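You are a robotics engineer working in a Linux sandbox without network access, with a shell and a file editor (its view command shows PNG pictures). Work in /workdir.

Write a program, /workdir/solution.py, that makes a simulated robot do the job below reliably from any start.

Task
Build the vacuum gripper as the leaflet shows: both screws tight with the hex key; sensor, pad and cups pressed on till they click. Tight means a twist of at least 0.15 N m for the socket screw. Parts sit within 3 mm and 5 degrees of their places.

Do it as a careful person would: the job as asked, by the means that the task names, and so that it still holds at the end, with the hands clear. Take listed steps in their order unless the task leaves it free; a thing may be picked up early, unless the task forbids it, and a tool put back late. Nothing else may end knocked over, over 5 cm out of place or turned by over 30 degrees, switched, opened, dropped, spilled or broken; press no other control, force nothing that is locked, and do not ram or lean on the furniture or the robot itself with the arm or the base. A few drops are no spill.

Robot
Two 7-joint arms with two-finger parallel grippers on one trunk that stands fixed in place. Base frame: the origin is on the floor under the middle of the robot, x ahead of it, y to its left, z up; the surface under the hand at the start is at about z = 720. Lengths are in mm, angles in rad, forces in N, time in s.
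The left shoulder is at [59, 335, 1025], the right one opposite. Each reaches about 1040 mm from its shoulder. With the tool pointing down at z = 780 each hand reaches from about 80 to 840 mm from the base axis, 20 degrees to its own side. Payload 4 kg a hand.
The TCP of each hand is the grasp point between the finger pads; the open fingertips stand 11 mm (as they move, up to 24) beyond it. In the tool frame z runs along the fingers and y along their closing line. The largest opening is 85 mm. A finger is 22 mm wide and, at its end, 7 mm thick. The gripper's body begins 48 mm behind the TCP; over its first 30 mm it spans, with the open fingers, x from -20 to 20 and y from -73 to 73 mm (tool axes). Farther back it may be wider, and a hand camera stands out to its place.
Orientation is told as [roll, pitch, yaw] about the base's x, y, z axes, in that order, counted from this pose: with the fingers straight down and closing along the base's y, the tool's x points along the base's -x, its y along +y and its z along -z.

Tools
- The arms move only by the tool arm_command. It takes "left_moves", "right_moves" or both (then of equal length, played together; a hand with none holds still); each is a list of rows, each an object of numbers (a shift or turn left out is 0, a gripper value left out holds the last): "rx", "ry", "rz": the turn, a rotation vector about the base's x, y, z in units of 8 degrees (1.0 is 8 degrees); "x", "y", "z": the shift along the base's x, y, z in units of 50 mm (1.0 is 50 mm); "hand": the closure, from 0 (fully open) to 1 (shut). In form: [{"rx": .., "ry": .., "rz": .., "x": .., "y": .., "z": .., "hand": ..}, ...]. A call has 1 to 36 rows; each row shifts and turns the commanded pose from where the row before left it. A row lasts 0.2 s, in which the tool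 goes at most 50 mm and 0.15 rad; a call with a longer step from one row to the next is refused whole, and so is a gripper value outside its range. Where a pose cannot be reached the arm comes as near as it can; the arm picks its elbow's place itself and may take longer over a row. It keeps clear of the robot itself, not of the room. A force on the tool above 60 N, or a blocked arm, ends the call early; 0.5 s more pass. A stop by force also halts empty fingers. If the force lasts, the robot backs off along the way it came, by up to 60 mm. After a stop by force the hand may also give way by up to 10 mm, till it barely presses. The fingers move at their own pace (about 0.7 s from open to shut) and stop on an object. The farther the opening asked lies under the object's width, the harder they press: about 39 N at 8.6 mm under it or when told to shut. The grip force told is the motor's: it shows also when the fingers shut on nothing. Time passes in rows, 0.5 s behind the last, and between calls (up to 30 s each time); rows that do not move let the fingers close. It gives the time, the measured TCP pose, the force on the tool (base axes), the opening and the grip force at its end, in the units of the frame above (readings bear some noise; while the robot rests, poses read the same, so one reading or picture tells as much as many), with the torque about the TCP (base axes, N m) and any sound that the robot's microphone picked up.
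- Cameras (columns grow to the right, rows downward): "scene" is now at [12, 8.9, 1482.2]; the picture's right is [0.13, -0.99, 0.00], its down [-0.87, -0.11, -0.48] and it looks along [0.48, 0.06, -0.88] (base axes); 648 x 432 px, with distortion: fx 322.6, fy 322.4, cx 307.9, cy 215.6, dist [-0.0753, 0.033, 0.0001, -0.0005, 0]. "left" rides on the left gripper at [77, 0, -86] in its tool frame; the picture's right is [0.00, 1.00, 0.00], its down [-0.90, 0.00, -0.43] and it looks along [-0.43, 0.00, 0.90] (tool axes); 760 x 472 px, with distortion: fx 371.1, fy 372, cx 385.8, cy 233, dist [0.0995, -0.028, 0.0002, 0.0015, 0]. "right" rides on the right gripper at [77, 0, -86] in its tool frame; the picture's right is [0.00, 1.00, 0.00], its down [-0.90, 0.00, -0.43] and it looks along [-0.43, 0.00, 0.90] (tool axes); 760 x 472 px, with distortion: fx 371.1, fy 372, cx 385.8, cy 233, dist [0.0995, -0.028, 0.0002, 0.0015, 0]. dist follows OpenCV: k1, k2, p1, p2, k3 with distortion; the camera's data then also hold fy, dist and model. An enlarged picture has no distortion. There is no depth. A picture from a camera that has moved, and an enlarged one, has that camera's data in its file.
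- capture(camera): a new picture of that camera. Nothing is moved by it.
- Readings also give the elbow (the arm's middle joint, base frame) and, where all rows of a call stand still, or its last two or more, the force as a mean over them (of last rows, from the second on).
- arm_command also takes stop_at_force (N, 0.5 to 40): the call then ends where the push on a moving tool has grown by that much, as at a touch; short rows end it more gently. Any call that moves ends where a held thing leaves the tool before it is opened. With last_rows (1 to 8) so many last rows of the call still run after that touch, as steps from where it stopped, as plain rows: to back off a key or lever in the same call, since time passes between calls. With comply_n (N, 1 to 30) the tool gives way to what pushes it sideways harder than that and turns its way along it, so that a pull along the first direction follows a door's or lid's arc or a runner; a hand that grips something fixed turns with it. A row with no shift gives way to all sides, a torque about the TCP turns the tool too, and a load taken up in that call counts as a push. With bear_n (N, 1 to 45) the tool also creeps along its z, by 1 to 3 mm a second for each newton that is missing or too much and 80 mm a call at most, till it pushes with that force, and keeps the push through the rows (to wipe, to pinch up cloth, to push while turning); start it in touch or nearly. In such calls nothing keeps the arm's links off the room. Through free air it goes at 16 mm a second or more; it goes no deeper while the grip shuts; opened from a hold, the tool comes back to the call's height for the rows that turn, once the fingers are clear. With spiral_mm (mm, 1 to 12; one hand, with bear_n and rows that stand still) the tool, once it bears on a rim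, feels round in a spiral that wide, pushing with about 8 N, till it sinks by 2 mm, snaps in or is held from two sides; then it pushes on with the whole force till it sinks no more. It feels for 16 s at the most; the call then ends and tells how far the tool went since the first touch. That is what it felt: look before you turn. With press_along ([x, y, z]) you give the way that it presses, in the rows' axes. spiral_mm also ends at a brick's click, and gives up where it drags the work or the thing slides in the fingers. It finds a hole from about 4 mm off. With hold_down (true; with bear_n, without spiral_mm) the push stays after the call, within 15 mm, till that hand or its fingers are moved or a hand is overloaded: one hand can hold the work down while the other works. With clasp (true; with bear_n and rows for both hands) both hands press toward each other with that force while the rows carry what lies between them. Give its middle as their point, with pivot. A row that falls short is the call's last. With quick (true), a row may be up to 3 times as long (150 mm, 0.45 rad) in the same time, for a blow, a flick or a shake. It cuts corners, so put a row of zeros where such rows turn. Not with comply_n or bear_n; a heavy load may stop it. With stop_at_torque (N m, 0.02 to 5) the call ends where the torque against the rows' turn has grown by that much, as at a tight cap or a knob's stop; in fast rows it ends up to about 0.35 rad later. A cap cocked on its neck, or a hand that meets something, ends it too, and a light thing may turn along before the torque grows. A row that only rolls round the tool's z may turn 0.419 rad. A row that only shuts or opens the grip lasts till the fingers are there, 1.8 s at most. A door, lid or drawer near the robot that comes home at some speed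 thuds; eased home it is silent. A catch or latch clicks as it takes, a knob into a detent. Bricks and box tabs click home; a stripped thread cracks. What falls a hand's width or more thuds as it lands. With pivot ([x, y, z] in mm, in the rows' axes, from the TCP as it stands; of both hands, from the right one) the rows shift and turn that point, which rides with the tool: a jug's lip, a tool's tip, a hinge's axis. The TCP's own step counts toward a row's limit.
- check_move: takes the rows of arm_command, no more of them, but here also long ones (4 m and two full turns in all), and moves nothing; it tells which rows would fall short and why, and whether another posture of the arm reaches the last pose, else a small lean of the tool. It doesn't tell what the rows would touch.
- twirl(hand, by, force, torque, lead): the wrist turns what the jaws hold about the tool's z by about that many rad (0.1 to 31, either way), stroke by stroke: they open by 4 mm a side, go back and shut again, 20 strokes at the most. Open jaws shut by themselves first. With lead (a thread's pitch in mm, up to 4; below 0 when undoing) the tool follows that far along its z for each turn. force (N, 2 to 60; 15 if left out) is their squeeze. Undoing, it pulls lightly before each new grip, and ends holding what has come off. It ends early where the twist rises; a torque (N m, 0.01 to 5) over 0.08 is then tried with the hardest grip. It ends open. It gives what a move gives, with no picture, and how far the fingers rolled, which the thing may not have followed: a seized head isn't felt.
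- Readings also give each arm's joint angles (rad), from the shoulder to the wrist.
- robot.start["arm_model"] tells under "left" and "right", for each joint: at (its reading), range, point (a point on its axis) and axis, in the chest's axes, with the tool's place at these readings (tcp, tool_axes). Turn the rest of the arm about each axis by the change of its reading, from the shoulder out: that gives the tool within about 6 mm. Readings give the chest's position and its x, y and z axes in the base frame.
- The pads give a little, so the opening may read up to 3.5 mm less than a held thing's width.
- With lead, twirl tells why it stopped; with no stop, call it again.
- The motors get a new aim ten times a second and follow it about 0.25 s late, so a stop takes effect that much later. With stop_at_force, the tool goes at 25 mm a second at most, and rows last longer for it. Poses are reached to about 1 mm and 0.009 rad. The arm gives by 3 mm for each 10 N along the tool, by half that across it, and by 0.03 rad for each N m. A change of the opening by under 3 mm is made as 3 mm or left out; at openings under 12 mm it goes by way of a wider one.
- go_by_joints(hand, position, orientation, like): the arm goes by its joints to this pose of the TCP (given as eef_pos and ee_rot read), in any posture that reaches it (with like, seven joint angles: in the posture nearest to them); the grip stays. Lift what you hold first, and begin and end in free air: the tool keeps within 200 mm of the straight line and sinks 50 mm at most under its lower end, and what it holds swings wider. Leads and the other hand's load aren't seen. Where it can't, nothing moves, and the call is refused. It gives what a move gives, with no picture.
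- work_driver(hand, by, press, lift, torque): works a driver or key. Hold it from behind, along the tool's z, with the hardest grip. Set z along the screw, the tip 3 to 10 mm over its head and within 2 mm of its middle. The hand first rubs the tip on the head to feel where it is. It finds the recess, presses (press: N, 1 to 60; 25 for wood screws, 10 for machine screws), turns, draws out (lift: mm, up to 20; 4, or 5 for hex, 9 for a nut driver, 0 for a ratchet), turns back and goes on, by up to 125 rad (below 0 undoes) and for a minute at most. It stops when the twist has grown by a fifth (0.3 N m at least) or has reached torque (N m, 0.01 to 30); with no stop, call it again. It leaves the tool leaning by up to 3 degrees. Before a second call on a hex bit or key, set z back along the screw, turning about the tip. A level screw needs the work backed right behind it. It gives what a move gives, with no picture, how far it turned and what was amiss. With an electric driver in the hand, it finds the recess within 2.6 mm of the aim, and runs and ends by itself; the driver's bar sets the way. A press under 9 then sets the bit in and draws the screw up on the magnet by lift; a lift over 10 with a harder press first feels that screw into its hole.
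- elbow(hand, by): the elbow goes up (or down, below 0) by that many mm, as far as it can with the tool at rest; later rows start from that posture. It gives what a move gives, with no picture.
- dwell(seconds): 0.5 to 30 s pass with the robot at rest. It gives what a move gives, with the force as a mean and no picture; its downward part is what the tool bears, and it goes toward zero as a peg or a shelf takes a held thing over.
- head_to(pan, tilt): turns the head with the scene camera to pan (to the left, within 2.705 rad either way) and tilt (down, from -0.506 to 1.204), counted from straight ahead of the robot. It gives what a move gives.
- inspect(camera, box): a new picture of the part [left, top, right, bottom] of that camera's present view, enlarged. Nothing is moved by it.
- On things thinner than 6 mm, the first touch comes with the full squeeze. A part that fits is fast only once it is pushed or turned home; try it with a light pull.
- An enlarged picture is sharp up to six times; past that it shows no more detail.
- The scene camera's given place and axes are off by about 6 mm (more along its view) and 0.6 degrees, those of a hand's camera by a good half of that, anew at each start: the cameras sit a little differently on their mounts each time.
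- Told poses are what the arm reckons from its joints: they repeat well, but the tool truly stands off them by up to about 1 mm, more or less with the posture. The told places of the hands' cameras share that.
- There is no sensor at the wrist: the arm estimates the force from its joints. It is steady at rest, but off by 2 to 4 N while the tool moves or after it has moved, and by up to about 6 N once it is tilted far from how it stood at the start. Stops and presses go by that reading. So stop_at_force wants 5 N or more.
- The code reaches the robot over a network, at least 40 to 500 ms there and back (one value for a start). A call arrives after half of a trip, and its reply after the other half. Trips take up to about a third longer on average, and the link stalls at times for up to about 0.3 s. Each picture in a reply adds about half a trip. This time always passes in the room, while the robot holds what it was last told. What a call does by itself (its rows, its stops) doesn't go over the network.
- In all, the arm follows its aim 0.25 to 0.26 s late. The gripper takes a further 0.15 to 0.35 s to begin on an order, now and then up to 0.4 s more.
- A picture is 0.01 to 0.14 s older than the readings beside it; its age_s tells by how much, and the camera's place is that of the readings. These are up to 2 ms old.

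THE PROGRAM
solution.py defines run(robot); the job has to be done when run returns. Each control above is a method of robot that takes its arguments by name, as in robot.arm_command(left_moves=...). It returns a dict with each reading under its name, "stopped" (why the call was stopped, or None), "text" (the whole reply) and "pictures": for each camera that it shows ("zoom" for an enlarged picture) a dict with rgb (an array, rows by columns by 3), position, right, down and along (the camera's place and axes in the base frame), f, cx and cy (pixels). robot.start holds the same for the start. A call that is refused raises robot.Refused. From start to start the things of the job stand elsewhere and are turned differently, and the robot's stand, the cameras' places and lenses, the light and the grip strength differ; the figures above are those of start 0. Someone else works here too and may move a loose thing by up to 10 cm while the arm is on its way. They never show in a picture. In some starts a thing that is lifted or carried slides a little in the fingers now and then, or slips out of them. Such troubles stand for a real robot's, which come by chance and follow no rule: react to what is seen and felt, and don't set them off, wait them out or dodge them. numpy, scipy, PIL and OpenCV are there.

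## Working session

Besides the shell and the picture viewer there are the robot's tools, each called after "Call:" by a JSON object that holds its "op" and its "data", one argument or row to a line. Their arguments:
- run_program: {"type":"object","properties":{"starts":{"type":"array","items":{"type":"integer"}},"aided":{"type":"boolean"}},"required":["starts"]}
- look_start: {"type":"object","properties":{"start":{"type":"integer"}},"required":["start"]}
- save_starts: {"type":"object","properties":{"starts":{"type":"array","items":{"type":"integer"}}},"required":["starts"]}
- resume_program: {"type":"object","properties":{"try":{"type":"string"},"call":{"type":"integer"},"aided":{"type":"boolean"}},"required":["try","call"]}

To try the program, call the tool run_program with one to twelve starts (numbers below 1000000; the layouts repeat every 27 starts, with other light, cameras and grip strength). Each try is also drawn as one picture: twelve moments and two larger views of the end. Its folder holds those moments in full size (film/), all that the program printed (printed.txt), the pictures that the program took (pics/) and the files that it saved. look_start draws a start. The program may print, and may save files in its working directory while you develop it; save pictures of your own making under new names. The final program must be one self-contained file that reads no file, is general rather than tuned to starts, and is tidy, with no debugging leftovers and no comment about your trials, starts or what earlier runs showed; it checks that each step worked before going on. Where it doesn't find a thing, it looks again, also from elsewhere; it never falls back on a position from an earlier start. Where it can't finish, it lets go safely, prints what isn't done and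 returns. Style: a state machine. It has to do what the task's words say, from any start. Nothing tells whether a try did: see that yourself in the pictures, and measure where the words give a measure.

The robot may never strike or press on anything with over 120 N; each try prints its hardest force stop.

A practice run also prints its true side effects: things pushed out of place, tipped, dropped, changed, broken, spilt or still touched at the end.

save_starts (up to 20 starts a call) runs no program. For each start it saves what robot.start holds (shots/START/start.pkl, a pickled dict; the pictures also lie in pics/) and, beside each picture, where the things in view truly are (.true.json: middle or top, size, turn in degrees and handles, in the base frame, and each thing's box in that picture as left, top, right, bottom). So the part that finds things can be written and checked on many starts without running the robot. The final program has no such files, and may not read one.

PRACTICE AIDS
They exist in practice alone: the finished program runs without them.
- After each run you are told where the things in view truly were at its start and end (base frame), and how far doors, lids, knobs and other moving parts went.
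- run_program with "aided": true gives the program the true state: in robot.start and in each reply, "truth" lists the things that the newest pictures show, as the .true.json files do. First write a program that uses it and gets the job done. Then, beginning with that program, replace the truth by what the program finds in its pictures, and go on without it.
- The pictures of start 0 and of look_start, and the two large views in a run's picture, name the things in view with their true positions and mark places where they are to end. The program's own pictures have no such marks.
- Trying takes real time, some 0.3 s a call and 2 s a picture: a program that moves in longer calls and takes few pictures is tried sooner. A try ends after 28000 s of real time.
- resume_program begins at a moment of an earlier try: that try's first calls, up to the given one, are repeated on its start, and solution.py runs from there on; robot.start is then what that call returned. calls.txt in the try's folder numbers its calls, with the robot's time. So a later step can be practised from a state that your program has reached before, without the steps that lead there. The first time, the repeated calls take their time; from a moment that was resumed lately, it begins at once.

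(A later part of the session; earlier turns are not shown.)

Call:
{"op": "run_program", "data": {
  "starts": [0,4,8,10,11,12,13,14,15,16,17,19],
  "aided": true
}}

```text
start 0: the program ran to its end; ended at 2556 s after 1301 calls; force stops 0; side effects: none; picture: runs/018_start0/film.png
truly, at the start (base frame, mm): flange gasket middle [588.0, -221.0, 736.0], turned -91.0 degrees; gripper plate middle [477.0, -8.0, 741.0], turned 65.0 degrees; stem spring middle [499.0, 257.0, 728.0], turned 112.0 degrees; guide collar middle [550.0, 173.0, 731.0], turned 105.0 degrees; stem spring middle [665.0, 169.0, 734.0], turned 101.0 degrees; guide collar middle [702.0, -39.0, 729.0], turned -108.0 degrees; stem spring middle [480.0, 126.0, 728.0], turned -118.0 degrees; guide collar middle [767.0, 6.0, 725.0], turned -18.0 degrees; stem spring middle [750.0, -45.0, 728.0], turned -100.0 degrees; guide collar middle [596.0, 125.0, 731.0], turned 41.0 degrees; lifting pad middle [666.0, 230.0, 739.0], turned -60.0 degrees; cell sensor middle [568.0, 305.0, 728.0], turned 64.0 degrees; socket screw middle [667.0, -264.0, 731.0], turned 57.0 degrees; socket screw middle [579.0, -389.0, 725.0], turned 104.0 degrees; suction cup middle [761.0, -107.0, 729.0], turned 57.0 degrees; suction cup middle [679.0, 324.0, 729.0], turned 121.0 degrees
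truly, at the end (base frame, mm): flange gasket middle [645.0, -30.0, 767.0], turned -90.0 degrees; gripper plate middle [645.0, -32.0, 790.0], turned -90.0 degrees; stem spring middle [595.0, -80.0, 785.0], turned 66.0 degrees; guide collar middle [595.0, 20.0, 798.0], turned 69.0 degrees; stem spring middle [695.0, -79.0, 785.0], turned 115.0 degrees; guide collar middle [595.0, -80.0, 798.0], turned -161.0 degrees; stem spring middle [594.0, 20.0, 785.0], turned -120.0 degrees; stem spring middle [694.0, 20.0, 785.0], turned -101.0 degrees; guide collar middle [695.0, -80.0, 798.0], turned 48.0 degrees; lifting pad middle [645.0, -30.0, 803.0], turned -74.0 degrees; cell sensor middle [645.0, -83.0, 782.0], turned 102.0 degrees; suction cup middle [695.0, 20.0, 813.0], turned 72.0 degrees; suction cup middle [595.0, -80.0, 813.0], turned -112.0 degrees; suction cup middle [695.0, -80.0, 813.0], turned 67.0 degrees; suction cup middle [595.0, 20.0, 813.0], turned 56.0 degrees; t-handle hex key middle [625.0, -450.0, 777.0], turned 0.0 degrees
[366 644s] lay_down: the fingers have closed further on the part
[397 693s] lay_down: the fingers have closed further on the part
[513 1289s] tighten: the key has slid in the fingers
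[521 1301s] return_key: the fingers have closed further on the part
[624 1462s] return_key: the fingers have closed further on the part
[656 1535s] pick: the key is not where it was
[696 1601s] insert: the fingers have closed further on the part
[1000 2029s] insert: the fingers have closed further on the part
[1089 2149s] insert: the fingers have closed further on the part
[1228 2390s] pick: something is in the way of the fingers at the cup
[1239 2427s] pick: something is in the way of the fingers at the cup
[1250 2456s] pick: something is in the way of the fingers at the cup
[1301 2556s] The gripper is built.
calls 1301 sim 2556 real 3496 cpu 333 MB 210

start 4: the program ran to its end; ended at 1527 s after 664 calls; force stops 0; side effects: none; picture: runs/018_start4/film.png
truly, at the start (base frame, mm): flange gasket middle [523.0, -237.0, 736.0], turned -91.0 degrees; gripper plate middle [648.0, -232.0, 755.0], turned -93.0 degrees; stem spring middle [663.0, 162.0, 734.0], turned 97.0 degrees; guide collar middle [655.0, 9.0, 728.0], turned 89.0 degrees; stem spring middle [507.0, 41.0, 728.0], turned -97.0 degrees; guide collar middle [708.0, 32.0, 725.0], turned -91.0 degrees; stem spring middle [550.0, -57.0, 736.0], turned -124.0 degrees; guide collar middle [506.0, -88.0, 725.0], turned -61.0 degrees; stem spring middle [425.0, 27.0, 728.0], turned -61.0 degrees; guide collar middle [442.0, 68.0, 725.0], turned -62.0 degrees; lifting pad middle [704.0, 309.0, 737.0], turned 149.0 degrees; cell sensor middle [595.0, 339.0, 728.0], turned -150.0 degrees; socket screw middle [449.0, -320.0, 725.0], turned 172.0 degrees; socket screw middle [628.0, -356.0, 725.0], turned 144.0 degrees; suction cup middle [377.0, 74.0, 729.0], turned 13.0 degrees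; suction cup middle [477.0, -14.0, 729.0], turned -84.0 degrees
truly, at the end (base frame, mm): flange gasket middle [595.0, -30.0, 767.0], turned -90.0 degrees; gripper plate middle [595.0, -32.0, 790.0], turned -90.0 degrees; stem spring middle [663.0, 162.0, 734.0], turned 97.0 degrees; guide collar middle [386.0, 190.0, 725.0], turned 179.0 degrees; stem spring middle [507.0, 41.0, 728.0], turned -97.0 degrees; guide collar middle [708.0, 32.0, 725.0], turned -91.0 degrees; stem spring middle [550.0, -57.0, 736.0], turned -124.0 degrees; guide collar middle [506.0, -88.0, 725.0], turned -61.0 degrees; stem spring middle [425.0, 27.0, 728.0], turned -61.0 degrees; guide collar middle [442.0, 68.0, 725.0], turned -62.0 degrees; lifting pad middle [704.0, 309.0, 737.0], turned 149.0 degrees; cell sensor middle [596.0, 339.0, 728.0], turned -60.0 degrees; socket screw middle [574.0, -30.0, 770.0], turned 27.0 degrees; socket screw middle [616.0, -30.0, 770.0], turned 67.0 degrees; suction cup middle [377.0, 74.0, 729.0], turned 13.0 degrees; suction cup middle [477.0, -14.0, 729.0], turned -84.0 degrees
[335 544s] pick: the fingers did not get the screw
[482 1022s] tighten: the key has slid in the fingers
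[543 1306s] tighten: the fingers have closed further on the part
[572 1354s] return_key: the fingers have closed further on the part
[659 1513s] insert: there is no free way
[660 1514s] recover: the sensor cannot be put there as it lies in the fingers
[660 1514s] recover: the sensor cannot be put there as it lies in the fingers
[660 1514s] recover: the sensor cannot be put there as it lies in the fingers
[660 1514s] recover: the sensor cannot be put there as it lies in the fingers
[660 1514s] recover: the sensor cannot be put there as it lies in the fingers
[660 1514s] recover: the sensor cannot be put there as it lies in the fingers
[660 1514s] recover: the sensor cannot be put there as it lies in the fingers
[660 1514s] recover: the sensor cannot be put there as it lies in the fingers
[660 1514s] recover: the sensor cannot be put there as it lies in the fingers
[660 1514s] recover: the sensor cannot be put there as it lies in the fingers
[660 1514s] recover: the sensor cannot be put there as it lies in the fingers
[660 1514s] recover: the sensor cannot be put there as it lies in the fingers
[660 1514s] recover: the sensor cannot be put there as it lies in the fingers
[660 1514s] recover: the sensor cannot be put there as it lies in the fingers
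[660 1514s] recover: the sensor cannot be put there as it lies in the fingers
[664 1527s] Not done: sensor at (0, -53), pad, spring at (50, 50), spring at (50, -50), spring at (-50, 50), spring at (-50, -50), collar at (50, 50), collar at (50, -50), collar at (-50, 50), collar at (-50, -50), cup at (50, 50), cup at (50, -50), cup at (-50, 50), cup at (-50, -50)
calls 664 sim 1527 real 2266 cpu 188 MB 196

start 8: the program ran to its end; ended at 1716 s after 894 calls; force stops 0; side effects: none; picture: runs/018_start8/film.png
truly, at the start (base frame, mm): flange gasket middle [525.0, -230.0, 736.0], turned -90.0 degrees; gripper plate middle [616.0, -146.0, 746.0], turned -169.0 degrees; stem spring middle [452.0, 225.0, 728.0], turned -57.0 degrees; guide collar middle [707.0, 23.0, 725.0], turned 120.0 degrees; stem spring middle [524.0, 338.0, 728.0], turned -52.0 degrees; guide collar middle [359.0, 71.0, 725.0], turned -31.0 degrees; stem spring middle [513.0, -81.0, 728.0], turned 0.0 degrees; guide collar middle [670.0, 254.0, 731.0], turned 108.0 degrees; stem spring middle [406.0, -160.0, 728.0], turned 64.0 degrees; guide collar middle [431.0, -41.0, 725.0], turned 177.0 degrees; lifting pad middle [496.0, -19.0, 733.0], turned 76.0 degrees; cell sensor middle [498.0, 56.0, 728.0], turned 71.0 degrees; socket screw middle [662.0, -303.0, 729.0], turned -55.0 degrees; socket screw middle [512.0, -299.0, 729.0], turned -135.0 degrees; suction cup middle [664.0, 103.0, 735.0], turned 103.0 degrees; suction cup middle [526.0, 120.0, 735.0], turned 161.0 degrees
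truly, at the end (base frame, mm): flange gasket middle [595.0, -30.0, 767.0], turned -90.0 degrees; gripper plate middle [595.0, -32.0, 790.0], turned -90.0 degrees; stem spring middle [545.0, 20.0, 785.0], turned -71.0 degrees; guide collar middle [645.0, 20.0, 798.0], turned 84.0 degrees; stem spring middle [545.0, -80.0, 785.0], turned -93.0 degrees; guide collar middle [544.0, 20.0, 798.0], turned -49.0 degrees; stem spring middle [644.0, 20.0, 785.0], turned 8.0 degrees; guide collar middle [544.0, -80.0, 798.0], turned 117.0 degrees; stem spring middle [645.0, -80.0, 785.0], turned 74.0 degrees; guide collar middle [645.0, -80.0, 798.0], turned 162.0 degrees; lifting pad middle [595.0, -30.0, 803.0], turned 44.0 degrees; cell sensor middle [594.0, -83.0, 782.0], turned 80.0 degrees; socket screw middle [616.0, -30.0, 770.0], turned 14.0 degrees; socket screw middle [574.0, -30.0, 770.0], turned 172.0 degrees; suction cup middle [645.0, 20.0, 813.0], turned 95.0 degrees; suction cup middle [644.0, -80.0, 813.0], turned 130.0 degrees
[279 480s] insert: the fingers have closed further on the part
[532 1252s] pick: the spring is not where it was
[709 1489s] pick: something is in the way of the fingers at the cup
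[894 1716s] The gripper is built.
calls 894 sim 1716 real 2642 cpu 179 MB 199

start 10: the program ran to its end; ended at 1892 s after 980 calls; force stops 0; side effects: none; picture: runs/018_start10/film.png
truly, at the start (base frame, mm): flange gasket middle [525.0, -180.0, 736.0], turned -90.0 degrees; gripper plate middle [646.0, -265.0, 746.0], turned -86.0 degrees; stem spring middle [734.0, 298.0, 728.0], turned -80.0 degrees; guide collar middle [549.0, 282.0, 731.0], turned 15.0 degrees; stem spring middle [823.0, 211.0, 728.0], turned 39.0 degrees; guide collar middle [697.0, 109.0, 725.0], turned 118.0 degrees; stem spring middle [521.0, -57.0, 728.0], turned 11.0 degrees; guide collar middle [497.0, 0.0, 725.0], turned 166.0 degrees; stem spring middle [583.0, -135.0, 734.0], turned -65.0 degrees; guide collar middle [489.0, 81.0, 725.0], turned -7.0 degrees; lifting pad middle [659.0, 430.0, 733.0], turned 1.0 degrees; cell sensor middle [693.0, 42.0, 728.0], turned 69.0 degrees; socket screw middle [587.0, -32.0, 733.0], turned 135.0 degrees; socket screw middle [497.0, -244.0, 731.0], turned -129.0 degrees; suction cup middle [433.0, 251.0, 729.0], turned -10.0 degrees; suction cup middle [505.0, 28.0, 729.0], turned 62.0 degrees
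truly, at the end (base frame, mm): flange gasket middle [595.0, 20.0, 767.0], turned -89.0 degrees; gripper plate middle [595.0, 18.0, 790.0], turned -90.0 degrees; stem spring middle [545.0, 70.0, 785.0], turned -108.0 degrees; guide collar middle [545.0, -30.0, 798.0], turned -24.0 degrees; stem spring middle [545.0, -30.0, 785.0], turned -56.0 degrees; guide collar middle [644.0, 70.0, 798.0], turned -164.0 degrees; stem spring middle [645.0, 69.0, 785.0], turned -34.0 degrees; guide collar middle [644.0, -30.0, 798.0], turned 107.0 degrees; stem spring middle [645.0, -30.0, 785.0], turned -58.0 degrees; guide collar middle [545.0, 70.0, 798.0], turned 2.0 degrees; lifting pad middle [595.0, 20.0, 803.0], turned -31.0 degrees; cell sensor middle [595.0, -33.0, 782.0], turned -55.0 degrees; socket screw middle [574.0, 20.0, 770.0], turned -152.0 degrees; suction cup middle [645.0, -30.0, 813.0], turned -130.0 degrees; suction cup middle [545.0, -30.0, 813.0], turned 161.0 degrees; suction cup middle [545.0, 70.0, 813.0], turned 165.0 degrees
[410 763s] tighten: the screw at (21, 0) does not get tight
[980 1892s] The gripper is built.
calls 980 sim 1892 real 2707 cpu 179 MB 181

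start 11: the program ran to its end; ended at 2239 s after 1189 calls; force stops 0; side effects: none; picture: runs/018_start11/film.png
truly, at the start (base frame, mm): flange gasket middle [630.0, -275.0, 736.0], turned -104.0 degrees; gripper plate middle [515.0, -88.0, 745.0], turned -54.0 degrees; stem spring middle [825.0, 275.0, 728.0], turned 86.0 degrees; guide collar middle [443.0, 253.0, 725.0], turned 5.0 degrees; stem spring middle [712.0, 176.0, 734.0], turned 13.0 degrees; guide collar middle [733.0, -37.0, 725.0], turned -113.0 degrees; stem spring middle [782.0, -4.0, 728.0], turned 9.0 degrees; guide collar middle [719.0, 307.0, 725.0], turned -148.0 degrees; stem spring middle [476.0, 37.0, 728.0], turned 88.0 degrees; guide collar middle [495.0, 79.0, 725.0], turned 64.0 degrees; lifting pad middle [640.0, 112.0, 739.0], turned 5.0 degrees; cell sensor middle [743.0, -142.0, 728.0], turned -137.0 degrees; socket screw middle [720.0, -263.0, 736.0], turned 89.0 degrees; socket screw middle [710.0, -430.0, 725.0], turned -1.0 degrees; suction cup middle [404.0, 65.0, 729.0], turned -112.0 degrees; suction cup middle [634.0, 24.0, 729.0], turned -102.0 degrees
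truly, at the end (base frame, mm): flange gasket middle [645.0, -81.0, 767.0], turned -90.0 degrees; gripper plate middle [645.0, -82.0, 790.0], turned -90.0 degrees; stem spring middle [595.0, -131.0, 785.0], turned 57.0 degrees; guide collar middle [595.0, -31.0, 798.0], turned -19.0 degrees; stem spring middle [595.0, -31.0, 785.0], turned -11.0 degrees; guide collar middle [695.0, -30.0, 798.0], turned -86.0 degrees; stem spring middle [695.0, -30.0, 785.0], turned 8.0 degrees; guide collar middle [595.0, -131.0, 798.0], turned -176.0 degrees; stem spring middle [695.0, -130.0, 785.0], turned 73.0 degrees; guide collar middle [695.0, -130.0, 798.0], turned 40.0 degrees; lifting pad middle [645.0, -80.0, 803.0], turned -9.0 degrees; cell sensor middle [645.0, -133.0, 782.0], turned -40.0 degrees; socket screw middle [624.0, -80.0, 770.0], turned -103.0 degrees; suction cup middle [594.0, -31.0, 813.0], turned -138.0 degrees; suction cup middle [694.0, -30.0, 813.0], turned -105.0 degrees; suction cup middle [595.0, -131.0, 813.0], turned 160.0 degrees
[272 452s] lay_down: the fingers have closed further on the part
[347 579s] insert: the fingers have closed further on the part
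[377 630s] pick: the screw is not where it was
[431 734s] insert: the fingers have closed further on the part
[520 876s] check: the screw at (-21, 0) does not sit right
[591 1182s] tighten: the key has slid in the fingers
[643 1349s] tighten: the key has slid in the fingers
[1189 2239s] The gripper is built.
calls 1189 sim 2239 real 3213 cpu 253 MB 182

start 12: the program ran to its end; ended at 1222 s after 524 calls; force stops 0; side effects: none; picture: runs/018_start12/film.png
truly, at the start (base frame, mm): flange gasket middle [528.0, -283.0, 736.0], turned -100.0 degrees; gripper plate middle [654.0, -280.0, 755.0], turned -92.0 degrees; stem spring middle [632.0, 84.0, 734.0], turned -68.0 degrees; guide collar middle [648.0, 178.0, 731.0], turned 100.0 degrees; stem spring middle [589.0, 275.0, 728.0], turned 81.0 degrees; guide collar middle [636.0, 125.0, 731.0], turned -171.0 degrees; stem spring middle [448.0, 267.0, 728.0], turned -42.0 degrees; guide collar middle [556.0, 120.0, 731.0], turned 84.0 degrees; stem spring middle [541.0, -180.0, 728.0], turned -41.0 degrees; guide collar middle [475.0, 212.0, 725.0], turned -20.0 degrees; lifting pad middle [476.0, -78.0, 733.0], turned -110.0 degrees; cell sensor middle [427.0, 131.0, 728.0], turned 36.0 degrees; socket screw middle [464.0, -170.0, 725.0], turned 166.0 degrees; socket screw middle [611.0, -412.0, 725.0], turned -21.0 degrees; suction cup middle [582.0, -187.0, 729.0], turned -100.0 degrees; suction cup middle [444.0, 61.0, 729.0], turned 62.0 degrees
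truly, at the end (base frame, mm): flange gasket middle [595.0, -80.0, 767.0], turned -90.0 degrees; gripper plate middle [594.0, -82.0, 790.0], turned -90.0 degrees; stem spring middle [632.0, 84.0, 734.0], turned -68.0 degrees; guide collar middle [648.0, 178.0, 731.0], turned 100.0 degrees; stem spring middle [589.0, 275.0, 728.0], turned 81.0 degrees; guide collar middle [636.0, 125.0, 731.0], turned -171.0 degrees; stem spring middle [448.0, 267.0, 728.0], turned -42.0 degrees; guide collar middle [556.0, 120.0, 731.0], turned 84.0 degrees; stem spring middle [541.0, -180.0, 728.0], turned -41.0 degrees; guide collar middle [475.0, 212.0, 725.0], turned -20.0 degrees; lifting pad middle [476.0, -79.0, 733.0], turned -115.0 degrees; cell sensor middle [427.0, 131.0, 728.0], turned 36.0 degrees; socket screw middle [616.0, -80.0, 777.0], turned 92.0 degrees; socket screw middle [539.0, -110.0, 725.0], turned -2.0 degrees; suction cup middle [582.0, -187.0, 729.0], turned -100.0 degrees; suction cup middle [444.0, 61.0, 729.0], turned 62.0 degrees
[296 508s] lay_down: the fingers have closed further on the part
[328 554s] lay_down: the fingers have closed further on the part
[342 581s] pick: the screw is not where it was
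[365 616s] choose: no grip is found for the screw
[420 729s] check: the screw at (-21, 0) does not sit right
[445 768s] choose: no grip is found for the screw
[451 802s] choose: no grip is found for the screw
[457 834s] choose: no grip is found for the screw
[463 866s] choose: no grip is found for the screw
[469 899s] choose: no grip is found for the screw
[475 933s] choose: no grip is found for the screw
[481 967s] choose: no grip is found for the screw
[487 999s] choose: no grip is found for the screw
[493 1031s] choose: no grip is found for the screw
[499 1063s] choose: no grip is found for the screw
[505 1096s] choose: no grip is found for the screw
[511 1129s] choose: no grip is found for the screw
[517 1162s] choose: no grip is found for the screw
[523 1193s] choose: no grip is found for the screw
[524 1222s] Not done: screw at (-21, 0), sensor at (0, -53), pad, spring at (50, 50), spring at (50, -50), spring at (-50, 50), spring at (-50, -50), collar at (50, 50), collar at (50, -50), collar at (-50, 50), collar at (-50, -50), cup at (50, 50), cup at (50, -50), cup at (-50, 50), cup at (-50, -50), tightening the screw at (21, 0), tightening the screw at (-21, 0)
calls 524 sim 1222 real 2272 cpu 591 MB 187

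start 13: the program ran to its end; ended at 2971 s after 1600 calls; force stops 0; side effects: none; picture: runs/018_start13/film.png
truly, at the start (base frame, mm): flange gasket middle [521.0, -174.0, 736.0], turned -85.0 degrees; gripper plate middle [642.0, -186.0, 755.0], turned -88.0 degrees; stem spring middle [827.0, 297.0, 728.0], turned -169.0 degrees; guide collar middle [537.0, 256.0, 731.0], turned 17.0 degrees; stem spring middle [520.0, 117.0, 727.0], turned -10.0 degrees; guide collar middle [715.0, -54.0, 725.0], turned 7.0 degrees; stem spring middle [608.0, 187.0, 734.0], turned 136.0 degrees; guide collar middle [627.0, 146.0, 731.0], turned -97.0 degrees; stem spring middle [444.0, 185.0, 728.0], turned 10.0 degrees; guide collar middle [719.0, 201.0, 725.0], turned 68.0 degrees; lifting pad middle [506.0, -3.0, 733.0], turned 28.0 degrees; cell sensor middle [571.0, 122.0, 728.0], turned -13.0 degrees; socket screw middle [671.0, -309.0, 725.0], turned 142.0 degrees; socket screw middle [607.0, -47.0, 729.0], turned -120.0 degrees; suction cup middle [700.0, -2.0, 729.0], turned 106.0 degrees; suction cup middle [717.0, 101.0, 729.0], turned 125.0 degrees
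truly, at the end (base frame, mm): flange gasket middle [595.0, 20.0, 767.0], turned -89.0 degrees; gripper plate middle [595.0, 18.0, 790.0], turned -89.0 degrees; stem spring middle [544.0, 69.0, 785.0], turned 146.0 degrees; guide collar middle [544.0, 68.0, 798.0], turned 6.0 degrees; stem spring middle [547.0, -32.0, 785.0], turned -175.0 degrees; guide collar middle [646.0, -29.0, 798.0], turned 30.0 degrees; stem spring middle [645.0, 71.0, 785.0], turned 76.0 degrees; guide collar middle [644.0, 70.0, 798.0], turned -67.0 degrees; stem spring middle [646.0, -29.0, 785.0], turned -11.0 degrees; guide collar middle [546.0, -32.0, 798.0], turned 36.0 degrees; lifting pad middle [595.0, 20.0, 803.0], turned 31.0 degrees; cell sensor middle [596.0, -33.0, 782.0], turned -168.0 degrees; socket screw middle [616.0, 20.0, 770.0], turned 133.0 degrees; socket screw middle [574.0, 20.0, 770.0], turned 143.0 degrees; suction cup middle [646.0, -29.0, 813.0], turned 82.0 degrees; suction cup middle [644.0, 71.0, 813.0], turned 138.0 degrees
[328 551s] choose: no grip is found for the screw
[334 577s] choose: no grip is found for the screw
[340 602s] choose: no grip is found for the screw
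[346 627s] choose: no grip is found for the screw
[352 652s] choose: no grip is found for the screw
[358 676s] choose: no grip is found for the screw
[364 701s] choose: no grip is found for the screw
[370 725s] choose: no grip is found for the screw
[376 750s] choose: no grip is found for the screw
[382 774s] choose: no grip is found for the screw
[388 800s] choose: no grip is found for the screw
[394 825s] choose: no grip is found for the screw
[469 1094s] tighten: the fingers have closed further on the part
[708 1637s] tighten: the key met something over the screw
[854 1792s] return_key: the key does not go into its place
[997 2196s] tighten: the key has slid in the fingers
[1079 2323s] insert: the fingers have closed further on the part
[1600 2971s] The gripper is built.
calls 1600 sim 2971 real 4120 cpu 469 MB 201

start 14: the program ran to its end; ended at 2132 s after 1163 calls; force stops 0; side effects: none; picture: runs/018_start14/film.png
truly, at the start (base frame, mm): flange gasket middle [656.0, -227.0, 736.0], turned -78.0 degrees; gripper plate middle [482.0, -80.0, 745.0], turned -108.0 degrees; stem spring middle [479.0, 342.0, 728.0], turned -132.0 degrees; guide collar middle [386.0, 211.0, 725.0], turned -121.0 degrees; stem spring middle [546.0, 177.0, 734.0], turned -28.0 degrees; guide collar middle [724.0, 93.0, 725.0], turned 177.0 degrees; stem spring middle [683.0, 1.0, 728.0], turned 44.0 degrees; guide collar middle [680.0, -48.0, 725.0], turned -67.0 degrees; stem spring middle [574.0, 332.0, 728.0], turned -74.0 degrees; guide collar middle [790.0, 164.0, 725.0], turned -16.0 degrees; lifting pad middle [565.0, 58.0, 733.0], turned -178.0 degrees; cell sensor middle [475.0, 165.0, 730.0], turned 161.0 degrees; socket screw middle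 [700.0, -356.0, 725.0], turned -31.0 degrees; socket screw middle [480.0, -219.0, 728.0], turned -30.0 degrees; suction cup middle [723.0, -19.0, 729.0], turned 172.0 degrees; suction cup middle [411.0, 77.0, 729.0], turned -81.0 degrees
truly, at the end (base frame, mm): flange gasket middle [595.0, -30.0, 767.0], turned -90.0 degrees; gripper plate middle [595.0, -32.0, 790.0], turned -90.0 degrees; stem spring middle [544.0, -80.0, 785.0], turned -161.0 degrees; guide collar middle [544.0, 20.0, 798.0], turned -137.0 degrees; stem spring middle [644.0, -81.0, 785.0], turned -2.0 degrees; guide collar middle [645.0, -81.0, 798.0], turned 153.0 degrees; stem spring middle [644.0, 20.0, 785.0], turned 45.0 degrees; guide collar middle [645.0, 20.0, 798.0], turned -57.0 degrees; stem spring middle [544.0, 20.0, 785.0], turned -102.0 degrees; guide collar middle [544.0, -80.0, 798.0], turned 84.0 degrees; lifting pad middle [595.0, -30.0, 803.0], turned 158.0 degrees; cell sensor middle [595.0, -83.0, 782.0], turned 100.0 degrees; socket screw middle [574.0, -30.0, 770.0], turned 42.0 degrees; suction cup middle [645.0, -80.0, 813.0], turned 178.0 degrees; suction cup middle [545.0, 20.0, 813.0], turned -85.0 degrees; suction cup middle [645.0, 20.0, 813.0], turned 148.0 degrees
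[318 570s] check: the screw at (21, 0) does not sit right
[336 606s] pick: the fingers have closed further on the part
[442 966s] tighten: the key has slid in the fingers
[496 1225s] tighten: the key is no longer in the fingers
[497 1225s] recover: the fingers have closed further on the part
[573 1370s] return_key: the fingers have closed further on the part
[1163 2132s] The gripper is built.
calls 1163 sim 2132 real 3120 cpu 283 MB 232

start 15: the program ran to its end; ended at 1920 s after 961 calls; force stops 0; side effects: none; picture: runs/018_start15/film.png
truly, at the start (base frame, mm): flange gasket middle [522.0, -272.0, 736.0], turned -88.0 degrees; gripper plate middle [666.0, -330.0, 750.0], turned 95.0 degrees; stem spring middle [488.0, -170.0, 728.0], turned 115.0 degrees; guide collar middle [705.0, -27.0, 725.0], turned -133.0 degrees; stem spring middle [790.0, 250.0, 728.0], turned -135.0 degrees; guide collar middle [505.0, 114.0, 731.0], turned -85.0 degrees; stem spring middle [625.0, 87.0, 734.0], turned -161.0 degrees; guide collar middle [448.0, 176.0, 725.0], turned 167.0 degrees; stem spring middle [395.0, -153.0, 728.0], turned -104.0 degrees; guide collar middle [412.0, -118.0, 725.0], turned -27.0 degrees; lifting pad middle [496.0, -54.0, 733.0], turned -157.0 degrees; cell sensor middle [756.0, 210.0, 728.0], turned -15.0 degrees; socket screw middle [627.0, -442.0, 725.0], turned -91.0 degrees; socket screw middle [519.0, -354.0, 728.0], turned -31.0 degrees; suction cup middle [684.0, -89.0, 729.0], turned -8.0 degrees; suction cup middle [725.0, 309.0, 729.0], turned -25.0 degrees
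truly, at the end (base frame, mm): flange gasket middle [595.0, -81.0, 767.0], turned -90.0 degrees; gripper plate middle [595.0, -82.0, 790.0], turned -89.0 degrees; stem spring middle [646.0, -130.0, 785.0], turned 102.0 degrees; guide collar middle [645.0, -30.0, 798.0], turned -110.0 degrees; stem spring middle [546.0, -131.0, 785.0], turned -167.0 degrees; guide collar middle [544.0, -31.0, 798.0], turned -95.0 degrees; stem spring middle [645.0, -30.0, 785.0], turned -120.0 degrees; guide collar middle [546.0, -131.0, 798.0], turned 133.0 degrees; stem spring middle [545.0, -31.0, 785.0], turned -74.0 degrees; guide collar middle [646.0, -130.0, 798.0], turned -35.0 degrees; lifting pad middle [595.0, -80.0, 803.0], turned -164.0 degrees; cell sensor middle [596.0, -133.0, 782.0], turned 96.0 degrees; socket screw middle [574.0, -80.0, 770.0], turned 143.0 degrees; socket screw middle [616.0, -80.0, 770.0], turned -49.0 degrees; suction cup middle [311.0, -104.0, 729.0], turned -60.0 degrees; suction cup middle [545.0, -31.0, 813.0], turned -61.0 degrees
[930 1889s] pick: the left arm did not get to its goal (None)
[932 1891s] pick: the left arm did not get to its goal (None)
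[934 1893s] pick: the left arm did not get to its goal (None)
[936 1895s] pick: the left arm did not get to its goal (None)
[938 1896s] pick: the left arm did not get to its goal (None)
[940 1898s] pick: the left arm did not get to its goal (None)
[942 1900s] pick: the left arm did not get to its goal (None)
[944 1902s] pick: the left arm did not get to its goal (None)
[946 1903s] pick: the left arm did not get to its goal (None)
[948 1905s] pick: the left arm did not get to its goal (None)
[950 1907s] pick: the left arm did not get to its goal (None)
[952 1908s] pick: the left arm did not get to its goal (None)
[954 1910s] pick: the left arm did not get to its goal (None)
[956 1912s] pick: the left arm did not get to its goal (None)
[958 1914s] pick: the left arm did not get to its goal (None)
[960 1915s] pick: the left arm did not get to its goal (None)
[961 1920s] Not done: cup at (-50, -50)
calls 961 sim 1920 real 2771 cpu 185 MB 199

start 16: the program ran to its end; ended at 2371 s after 1303 calls; force stops 0; side effects: none; picture: runs/018_start16/film.png
truly, at the start (base frame, mm): flange gasket middle [575.0, -280.0, 736.0], turned -90.0 degrees; gripper plate middle [673.0, -198.0, 746.0], turned 4.0 degrees; stem spring middle [420.0, 69.0, 728.0], turned -149.0 degrees; guide collar middle [441.0, 2.0, 725.0], turned -164.0 degrees; stem spring middle [566.0, 252.0, 728.0], turned -14.0 degrees; guide collar middle [749.0, 309.0, 725.0], turned 94.0 degrees; stem spring middle [768.0, -168.0, 728.0], turned -64.0 degrees; guide collar middle [476.0, 111.0, 725.0], turned 82.0 degrees; stem spring middle [550.0, -175.0, 728.0], turned -79.0 degrees; guide collar middle [751.0, 21.0, 725.0], turned 41.0 degrees; lifting pad middle [744.0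, -83.0, 733.0], turned 112.0 degrees; cell sensor middle [654.0, 192.0, 734.0], turned 37.0 degrees; socket screw middle [561.0, -498.0, 725.0], turned -15.0 degrees; socket screw middle [696.0, -313.0, 734.0], turned -32.0 degrees; suction cup middle [475.0, 187.0, 729.0], turned 62.0 degrees; suction cup middle [717.0, 117.0, 735.0], turned -92.0 degrees
truly, at the end (base frame, mm): flange gasket middle [645.0, -80.0, 767.0], turned -90.0 degrees; gripper plate middle [644.0, -82.0, 790.0], turned -90.0 degrees; stem spring middle [595.0, -30.0, 785.0], turned -143.0 degrees; guide collar middle [695.0, -130.0, 798.0], turned 172.0 degrees; stem spring middle [594.0, -130.0, 785.0], turned 24.0 degrees; guide collar middle [595.0, -130.0, 798.0], turned 46.0 degrees; stem spring middle [694.0, -30.0, 785.0], turned -36.0 degrees; guide collar middle [594.0, -30.0, 798.0], turned 101.0 degrees; stem spring middle [695.0, -129.0, 785.0], turned -102.0 degrees; guide collar middle [695.0, -30.0, 798.0], turned 42.0 degrees; lifting pad middle [644.0, -80.0, 803.0], turned 147.0 degrees; cell sensor middle [644.0, -133.0, 782.0], turned 128.0 degrees; socket screw middle [666.0, -80.0, 770.0], turned -170.0 degrees; suction cup middle [594.0, -130.0, 813.0], turned -14.0 degrees; suction cup middle [695.0, -30.0, 813.0], turned -60.0 degrees; suction cup middle [694.0, -130.0, 813.0], turned 152.0 degrees
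[536 905s] look_again: there is no place to look from
[667 1099s] insert: the fingers have closed further on the part
[1148 2185s] pick: the cup is not where it was
[1157 2197s] pick: the cup is not where it was
[1303 2370s] The gripper is built.
calls 1303 sim 2370 real 3354 cpu 315 MB 203

start 17: the program ran to its end; ended at 2537 s after 1228 calls; force stops 0; side effects: none; picture: runs/018_start17/film.png
truly, at the start (base frame, mm): flange gasket middle [575.0, -230.0, 736.0], turned -90.0 degrees; gripper plate middle [694.0, -253.0, 754.0], turned 71.0 degrees; stem spring middle [764.0, -13.0, 728.0], turned -63.0 degrees; guide collar middle [607.0, 248.0, 731.0], turned 96.0 degrees; stem spring middle [780.0, 237.0, 728.0], turned -145.0 degrees; guide collar middle [588.0, -45.0, 729.0], turned -52.0 degrees; stem spring middle [685.0, 150.0, 734.0], turned 140.0 degrees; guide collar middle [733.0, 66.0, 725.0], turned -164.0 degrees; stem spring middle [437.0, 115.0, 728.0], turned -65.0 degrees; guide collar middle [431.0, 212.0, 725.0], turned -61.0 degrees; lifting pad middle [633.0, 350.0, 733.0], turned 62.0 degrees; cell sensor middle [645.0, 46.0, 728.0], turned 53.0 degrees; socket screw middle [707.0, -441.0, 725.0], turned 155.0 degrees; socket screw middle [587.0, -322.0, 725.0], turned 106.0 degrees; suction cup middle [751.0, 106.0, 735.0], turned -136.0 degrees; suction cup middle [532.0, -22.0, 729.0], turned -168.0 degrees
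truly, at the end (base frame, mm): flange gasket middle [645.0, -30.0, 767.0], turned -90.0 degrees; gripper plate middle [645.0, -32.0, 790.0], turned -90.0 degrees; stem spring middle [695.0, 20.0, 785.0], turned -46.0 degrees; guide collar middle [695.0, -80.0, 798.0], turned 22.0 degrees; stem spring middle [594.0, -80.0, 785.0], turned 174.0 degrees; guide collar middle [595.0, -81.0, 798.0], turned -74.0 degrees; stem spring middle [694.0, -80.0, 785.0], turned 124.0 degrees; guide collar middle [695.0, 20.0, 798.0], turned -116.0 degrees; stem spring middle [595.0, 19.0, 785.0], turned -65.0 degrees; guide collar middle [595.0, 19.0, 798.0], turned -67.0 degrees; lifting pad middle [645.0, -31.0, 803.0], turned 29.0 degrees; cell sensor middle [645.0, -84.0, 782.0], turned 76.0 degrees; socket screw middle [624.0, -30.0, 770.0], turned -164.0 degrees; suction cup middle [694.0, 20.0, 813.0], turned -132.0 degrees; suction cup middle [695.0, -80.0, 813.0], turned 177.0 degrees; suction cup middle [594.0, 19.0, 813.0], turned -101.0 degrees
[368 748s] check: the screw at (21, 0) does not sit right
[559 1085s] pick: the fingers have closed further on the part
[594 1153s] lay_down: the fingers have closed further on the part
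[634 1226s] insert: there is no free way
[932 2094s] pick: the spring is not where it was
[1228 2537s] The gripper is built.
calls 1228 sim 2537 real 3454 cpu 331 MB 188

start 19: the program ran to its end; ended at 1999 s after 970 calls; force stops 0; side effects: none; picture: runs/018_start19/film.png
truly, at the start (base frame, mm): flange gasket middle [657.0, -283.0, 734.0], turned -89.0 degrees; gripper plate middle [751.0, -169.0, 748.0], turned 12.0 degrees; stem spring middle [795.0, 288.0, 728.0], turned -63.0 degrees; guide collar middle [646.0, -73.0, 733.0], turned 7.0 degrees; stem spring middle [458.0, 115.0, 728.0], turned 148.0 degrees; guide collar middle [856.0, 269.0, 725.0], turned -101.0 degrees; stem spring middle [592.0, 78.0, 734.0], turned 66.0 degrees; guide collar middle [771.0, 146.0, 731.0], turned -23.0 degrees; stem spring middle [661.0, 285.0, 728.0], turned -101.0 degrees; guide collar middle [513.0, 153.0, 725.0], turned -8.0 degrees; lifting pad middle [692.0, 45.0, 739.0], turned -142.0 degrees; cell sensor middle [558.0, -172.0, 728.0], turned -2.0 degrees; socket screw middle [576.0, -449.0, 725.0], turned 99.0 degrees; socket screw middle [598.0, -216.0, 731.0], turned 166.0 degrees; suction cup middle [824.0, 85.0, 729.0], turned -53.0 degrees; suction cup middle [546.0, 114.0, 729.0], turned -87.0 degrees
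truly, at the end (base frame, mm): gripper plate middle [694.0, -82.0, 790.0], turned -90.0 degrees; stem spring middle [645.0, -130.0, 785.0], turned -102.0 degrees; guide collar middle [644.0, -30.0, 798.0], turned 33.0 degrees; stem spring middle [744.0, -130.0, 785.0], turned 111.0 degrees; guide collar middle [645.0, -130.0, 798.0], turned -149.0 degrees; stem spring middle [744.0, -30.0, 785.0], turned 58.0 degrees; guide collar middle [745.0, -30.0, 798.0], turned -33.0 degrees; stem spring middle [644.0, -30.0, 785.0], turned -146.0 degrees; guide collar middle [745.0, -130.0, 798.0], turned -27.0 degrees; lifting pad middle [694.0, -80.0, 803.0], turned -159.0 degrees; cell sensor middle [695.0, -133.0, 782.0], turned 110.0 degrees; suction cup middle [644.0, -30.0, 813.0], turned -9.0 degrees; suction cup middle [645.0, -130.0, 813.0], turned -11.0 degrees; suction cup middle [745.0, -130.0, 813.0], turned 3.0 degrees; suction cup middle [744.0, -30.0, 813.0], turned -152.0 degrees; t-handle hex key middle [676.0, -502.0, 777.0], turned 0.0 degrees
[970 1999s] The gripper is built.
calls 970 sim 1999 real 2905 cpu 183 MB 184
```

```bash
cd /workdir; ./lg 018_start4 640 664 230 | head -40; echo; ./lg 018_start15 915 934 230 | head -40; grep -E "^ *9(2[6-9]|3[0-2]) .* go " runs/018_start15/log.txt | sed -E 's/ +/ /g' | cut -c1-260
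```

```text
 640 1482.7 settle right <574.5 -449.9 854.3 t180@109 y0> 0.35 -> None off[-0.1 -0.3 -0.1] 
 641 1484.7 feel right <574.5 -449.9 820.3 t180@109 y0> step=5 -> -0.30 at[ 574.1 -450.4 820. ] F[-0.9 -0.5 2.1] op15.5 
 641 1484.7 lower R <574.5 -449.9 820.3 t180@109 y0> 30.00 -> True 
 642 1485.8 set_width right 25.00 -> None op25.1 gf0.1 F[-0.8 -0.5 2. ] 
 643 1487.2 choose 
 643 1487.2 make_sure key[ 574.9 -450.2 805.2]
 649 1492.8 recognise key [v646 v649] [ 574.9 -450.2 805.2] -> <575.4 -448.3 723.3 t4@-129 y1> 0.82
 649 1492.8 locate R key [ 574.9 -450.2 805.2] key[ 574.9 -450.2 805.2] -> <575.4 -448.3 723.3 t4@-129 y1> cpu1.0
 649 1492.8 choose 
 649 1492.8 plan [left right] sensor[594.6 338.2 728.2] [[<594.3 -82.5 766.2 t0@-96 y-0> 0.00] [<594.3 -82.5 769.7 t0@-96 y-0> 0.88]] -> [9.28 (right at <609.4 346.5 728.5 t91@-150 y30> tool <575.7 327.4 744.7 t125@30 y30> w16 way
 649 1492.8 pick 
 649 1492.8 pick R sensor[594.6 338.2 728.2] (right at <609.4 346.5 728.5 t91@-150 y30> tool <575.7 327.4 744.7 t125@30 y30> w16 way1)
 651 1502.5 . elbow {'hand': 'right', 'by': 200} [543.4 310. 771. ] F [-0.2 -1. 0.3]
 653 1503.5 refit sensor 0.96 moved [-0.8 0.8 -0.1] turned0.8 err[-1.2 -0. 0.1] tilt90
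 654 1506.8 feel right <575.0 328.0 744.5 t125@30 y30> step=5 -> 0.60 at[574.1 329.6 745.6] F[-0.7 -1.5 0.5] op25.1 
 656 1508.7 settle right <575.0 328.0 744.5 t125@30 y30> 0.70 -> None off[ 0.1 -0.2 -0.2] 
 657 1510.6 set_width right 7.00 -> None op16.1 gf27.2 F[-0.6 -0.8 1.2] 
 659 1513.0 insert 
 659 1513.0 insert R sensor at (0, -53)
 659 1513.0 hover R [[<594.3 -82.5 766.2 t0@-96 y-0> 0.00] [<594.3 -82.5 769.7 t0@-96 y-0> 0.88]] 32.50
 659 1513.0 !! hover Trouble there is no free way
 659 1513.0 !! insert Trouble there is no free way
 659 1513.0 !! insert Trouble there is no free way
 659 1513.0 PRINT insert: there is no free way
 659 1513.0 recover 
 660 1514.3 still_holds R -> True op16.1 gf27.3 
 660 1514.3 lay_down R list24
 660 1514.3 hover R list24 35
 660 1514.3 !! hover Trouble the sensor cannot be put there as it lies in the fingers
 660 1514.3 !! lay_down Trouble the sensor cannot be put there as it lies in the fingers
 660 1514.3 !! recover Trouble the sensor cannot be put there as it lies in the fingers
 660 1514.3 PRINT recover: the sensor cannot be put there as it lies in the fingers
 660 1514.3 recover 
 660 1514.3 still_holds R -> True op16.1 gf27.3 
 660 1514.3 lay_down R list24
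 660 1514.3 hover R list24 35
 660 1514.3 !! hover Trouble the sensor cannot be put there as it lies in the fingers
 660 1514.3 !! lay_down Trouble the sensor cannot be put there as it lies in the fingers
 660 1514.3 !! recover Trouble the sensor cannot be put there as it lies in the fingers
 660 1514.3 PRINT recover: the sensor cannot be put there as it lies in the fingers

 926 1882.4 . arm_command {} heard: snap [545.7 -31.1 845.7] F [-3.6 2.5 22.9]
 928 1884.7 choose 
 928 1884.7 plan [left right] cup[ 312. -103. 729.1] [[<546.9 -131.1 804.8 t0@-176 y1> 0.00]] -> [5.36 (left at <319.5 -97.8 727.2 t78@-145 y35> tool <300.6 -111.0 746.7 t138@35 y-145> w20 way1) (left at <546.9 -131.1 804.8 t0@-17
 928 1884.7 pick 
 928 1884.7 pick L cup[ 312. -103. 729.1] (left at <319.5 -97.8 727.2 t78@-145 y35> tool <300.6 -111.0 746.7 t138@35 y-145> w20 way1)
 930 1889.4 !! pick Trouble the left arm did not get to its goal (None)
 930 1889.4 !! pick Trouble the left arm did not get to its goal (None)
 930 1889.4 PRINT pick: the left arm did not get to its goal (None)
 930 1889.4 recover 
 930 1889.4 choose 
 930 1889.4 plan [left right] cup[ 312. -103. 729.1] [[<546.9 -131.1 804.8 t0@-176 y1> 0.00]] -> [5.36 (left at <319.5 -97.8 727.2 t78@-145 y35> tool <300.6 -111.0 746.7 t138@35 y-145> w20 way1) (left at <546.9 -131.1 804.8 t0@-17
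 930 1889.4 pick 
 930 1889.4 pick L cup[ 312. -103. 729.1] (left at <319.5 -97.8 727.2 t78@-145 y35> tool <300.6 -111.0 746.7 t138@35 y-145> w20 way1)
 932 1891.2 !! pick Trouble the left arm did not get to its goal (None)
 932 1891.2 !! pick Trouble the left arm did not get to its goal (None)
 932 1891.2 PRINT pick: the left arm did not get to its goal (None)
 932 1891.2 recover 
 932 1891.2 choose 
 932 1891.2 plan [left right] cup[ 312. -103. 729.1] [[<546.9 -131.1 804.8 t0@-176 y1> 0.00]] -> [5.36 (left at <319.5 -97.8 727.2 t78@-145 y35> tool <300.6 -111.0 746.7 t138@35 y-145> w20 way1) (left at <546.9 -131.1 804.8 t0@-17
 932 1891.2 pick 
 932 1891.2 pick L cup[ 312. -103. 729.1] (left at <319.5 -97.8 727.2 t78@-145 y35> tool <300.6 -111.0 746.7 t138@35 y-145> w20 way1)
 934 1892.9 !! pick Trouble the left arm did not get to its goal (None)
 934 1892.9 !! pick Trouble the left arm did not get to its goal (None)
 934 1892.9 PRINT pick: the left arm did not get to its goal (None)
 934 1892.9 recover 
 934 1892.9 choose 
 934 1892.9 plan [left right] cup[ 312. -103. 729.1] [[<546.9 -131.1 804.8 t0@-176 y1> 0.00]] -> [5.36 (left at <319.5 -97.8 727.2 t78@-145 y35> tool <300.6 -111.0 746.7 t138@35 y-145> w20 way1) (left at <546.9 -131.1 804.8 t0@-17
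 934 1892.9 pick 
 934 1892.9 pick L cup[ 312. -103. 729.1] (left at <319.5 -97.8 727.2 t78@-145 y35> tool <300.6 -111.0 746.7 t138@35 y-145> w20 way1)
 930 1889.4 !! go Trouble the left arm did not get to its goal (None)
 932 1891.2 !! go Trouble the left arm did not get to its goal (None)
```

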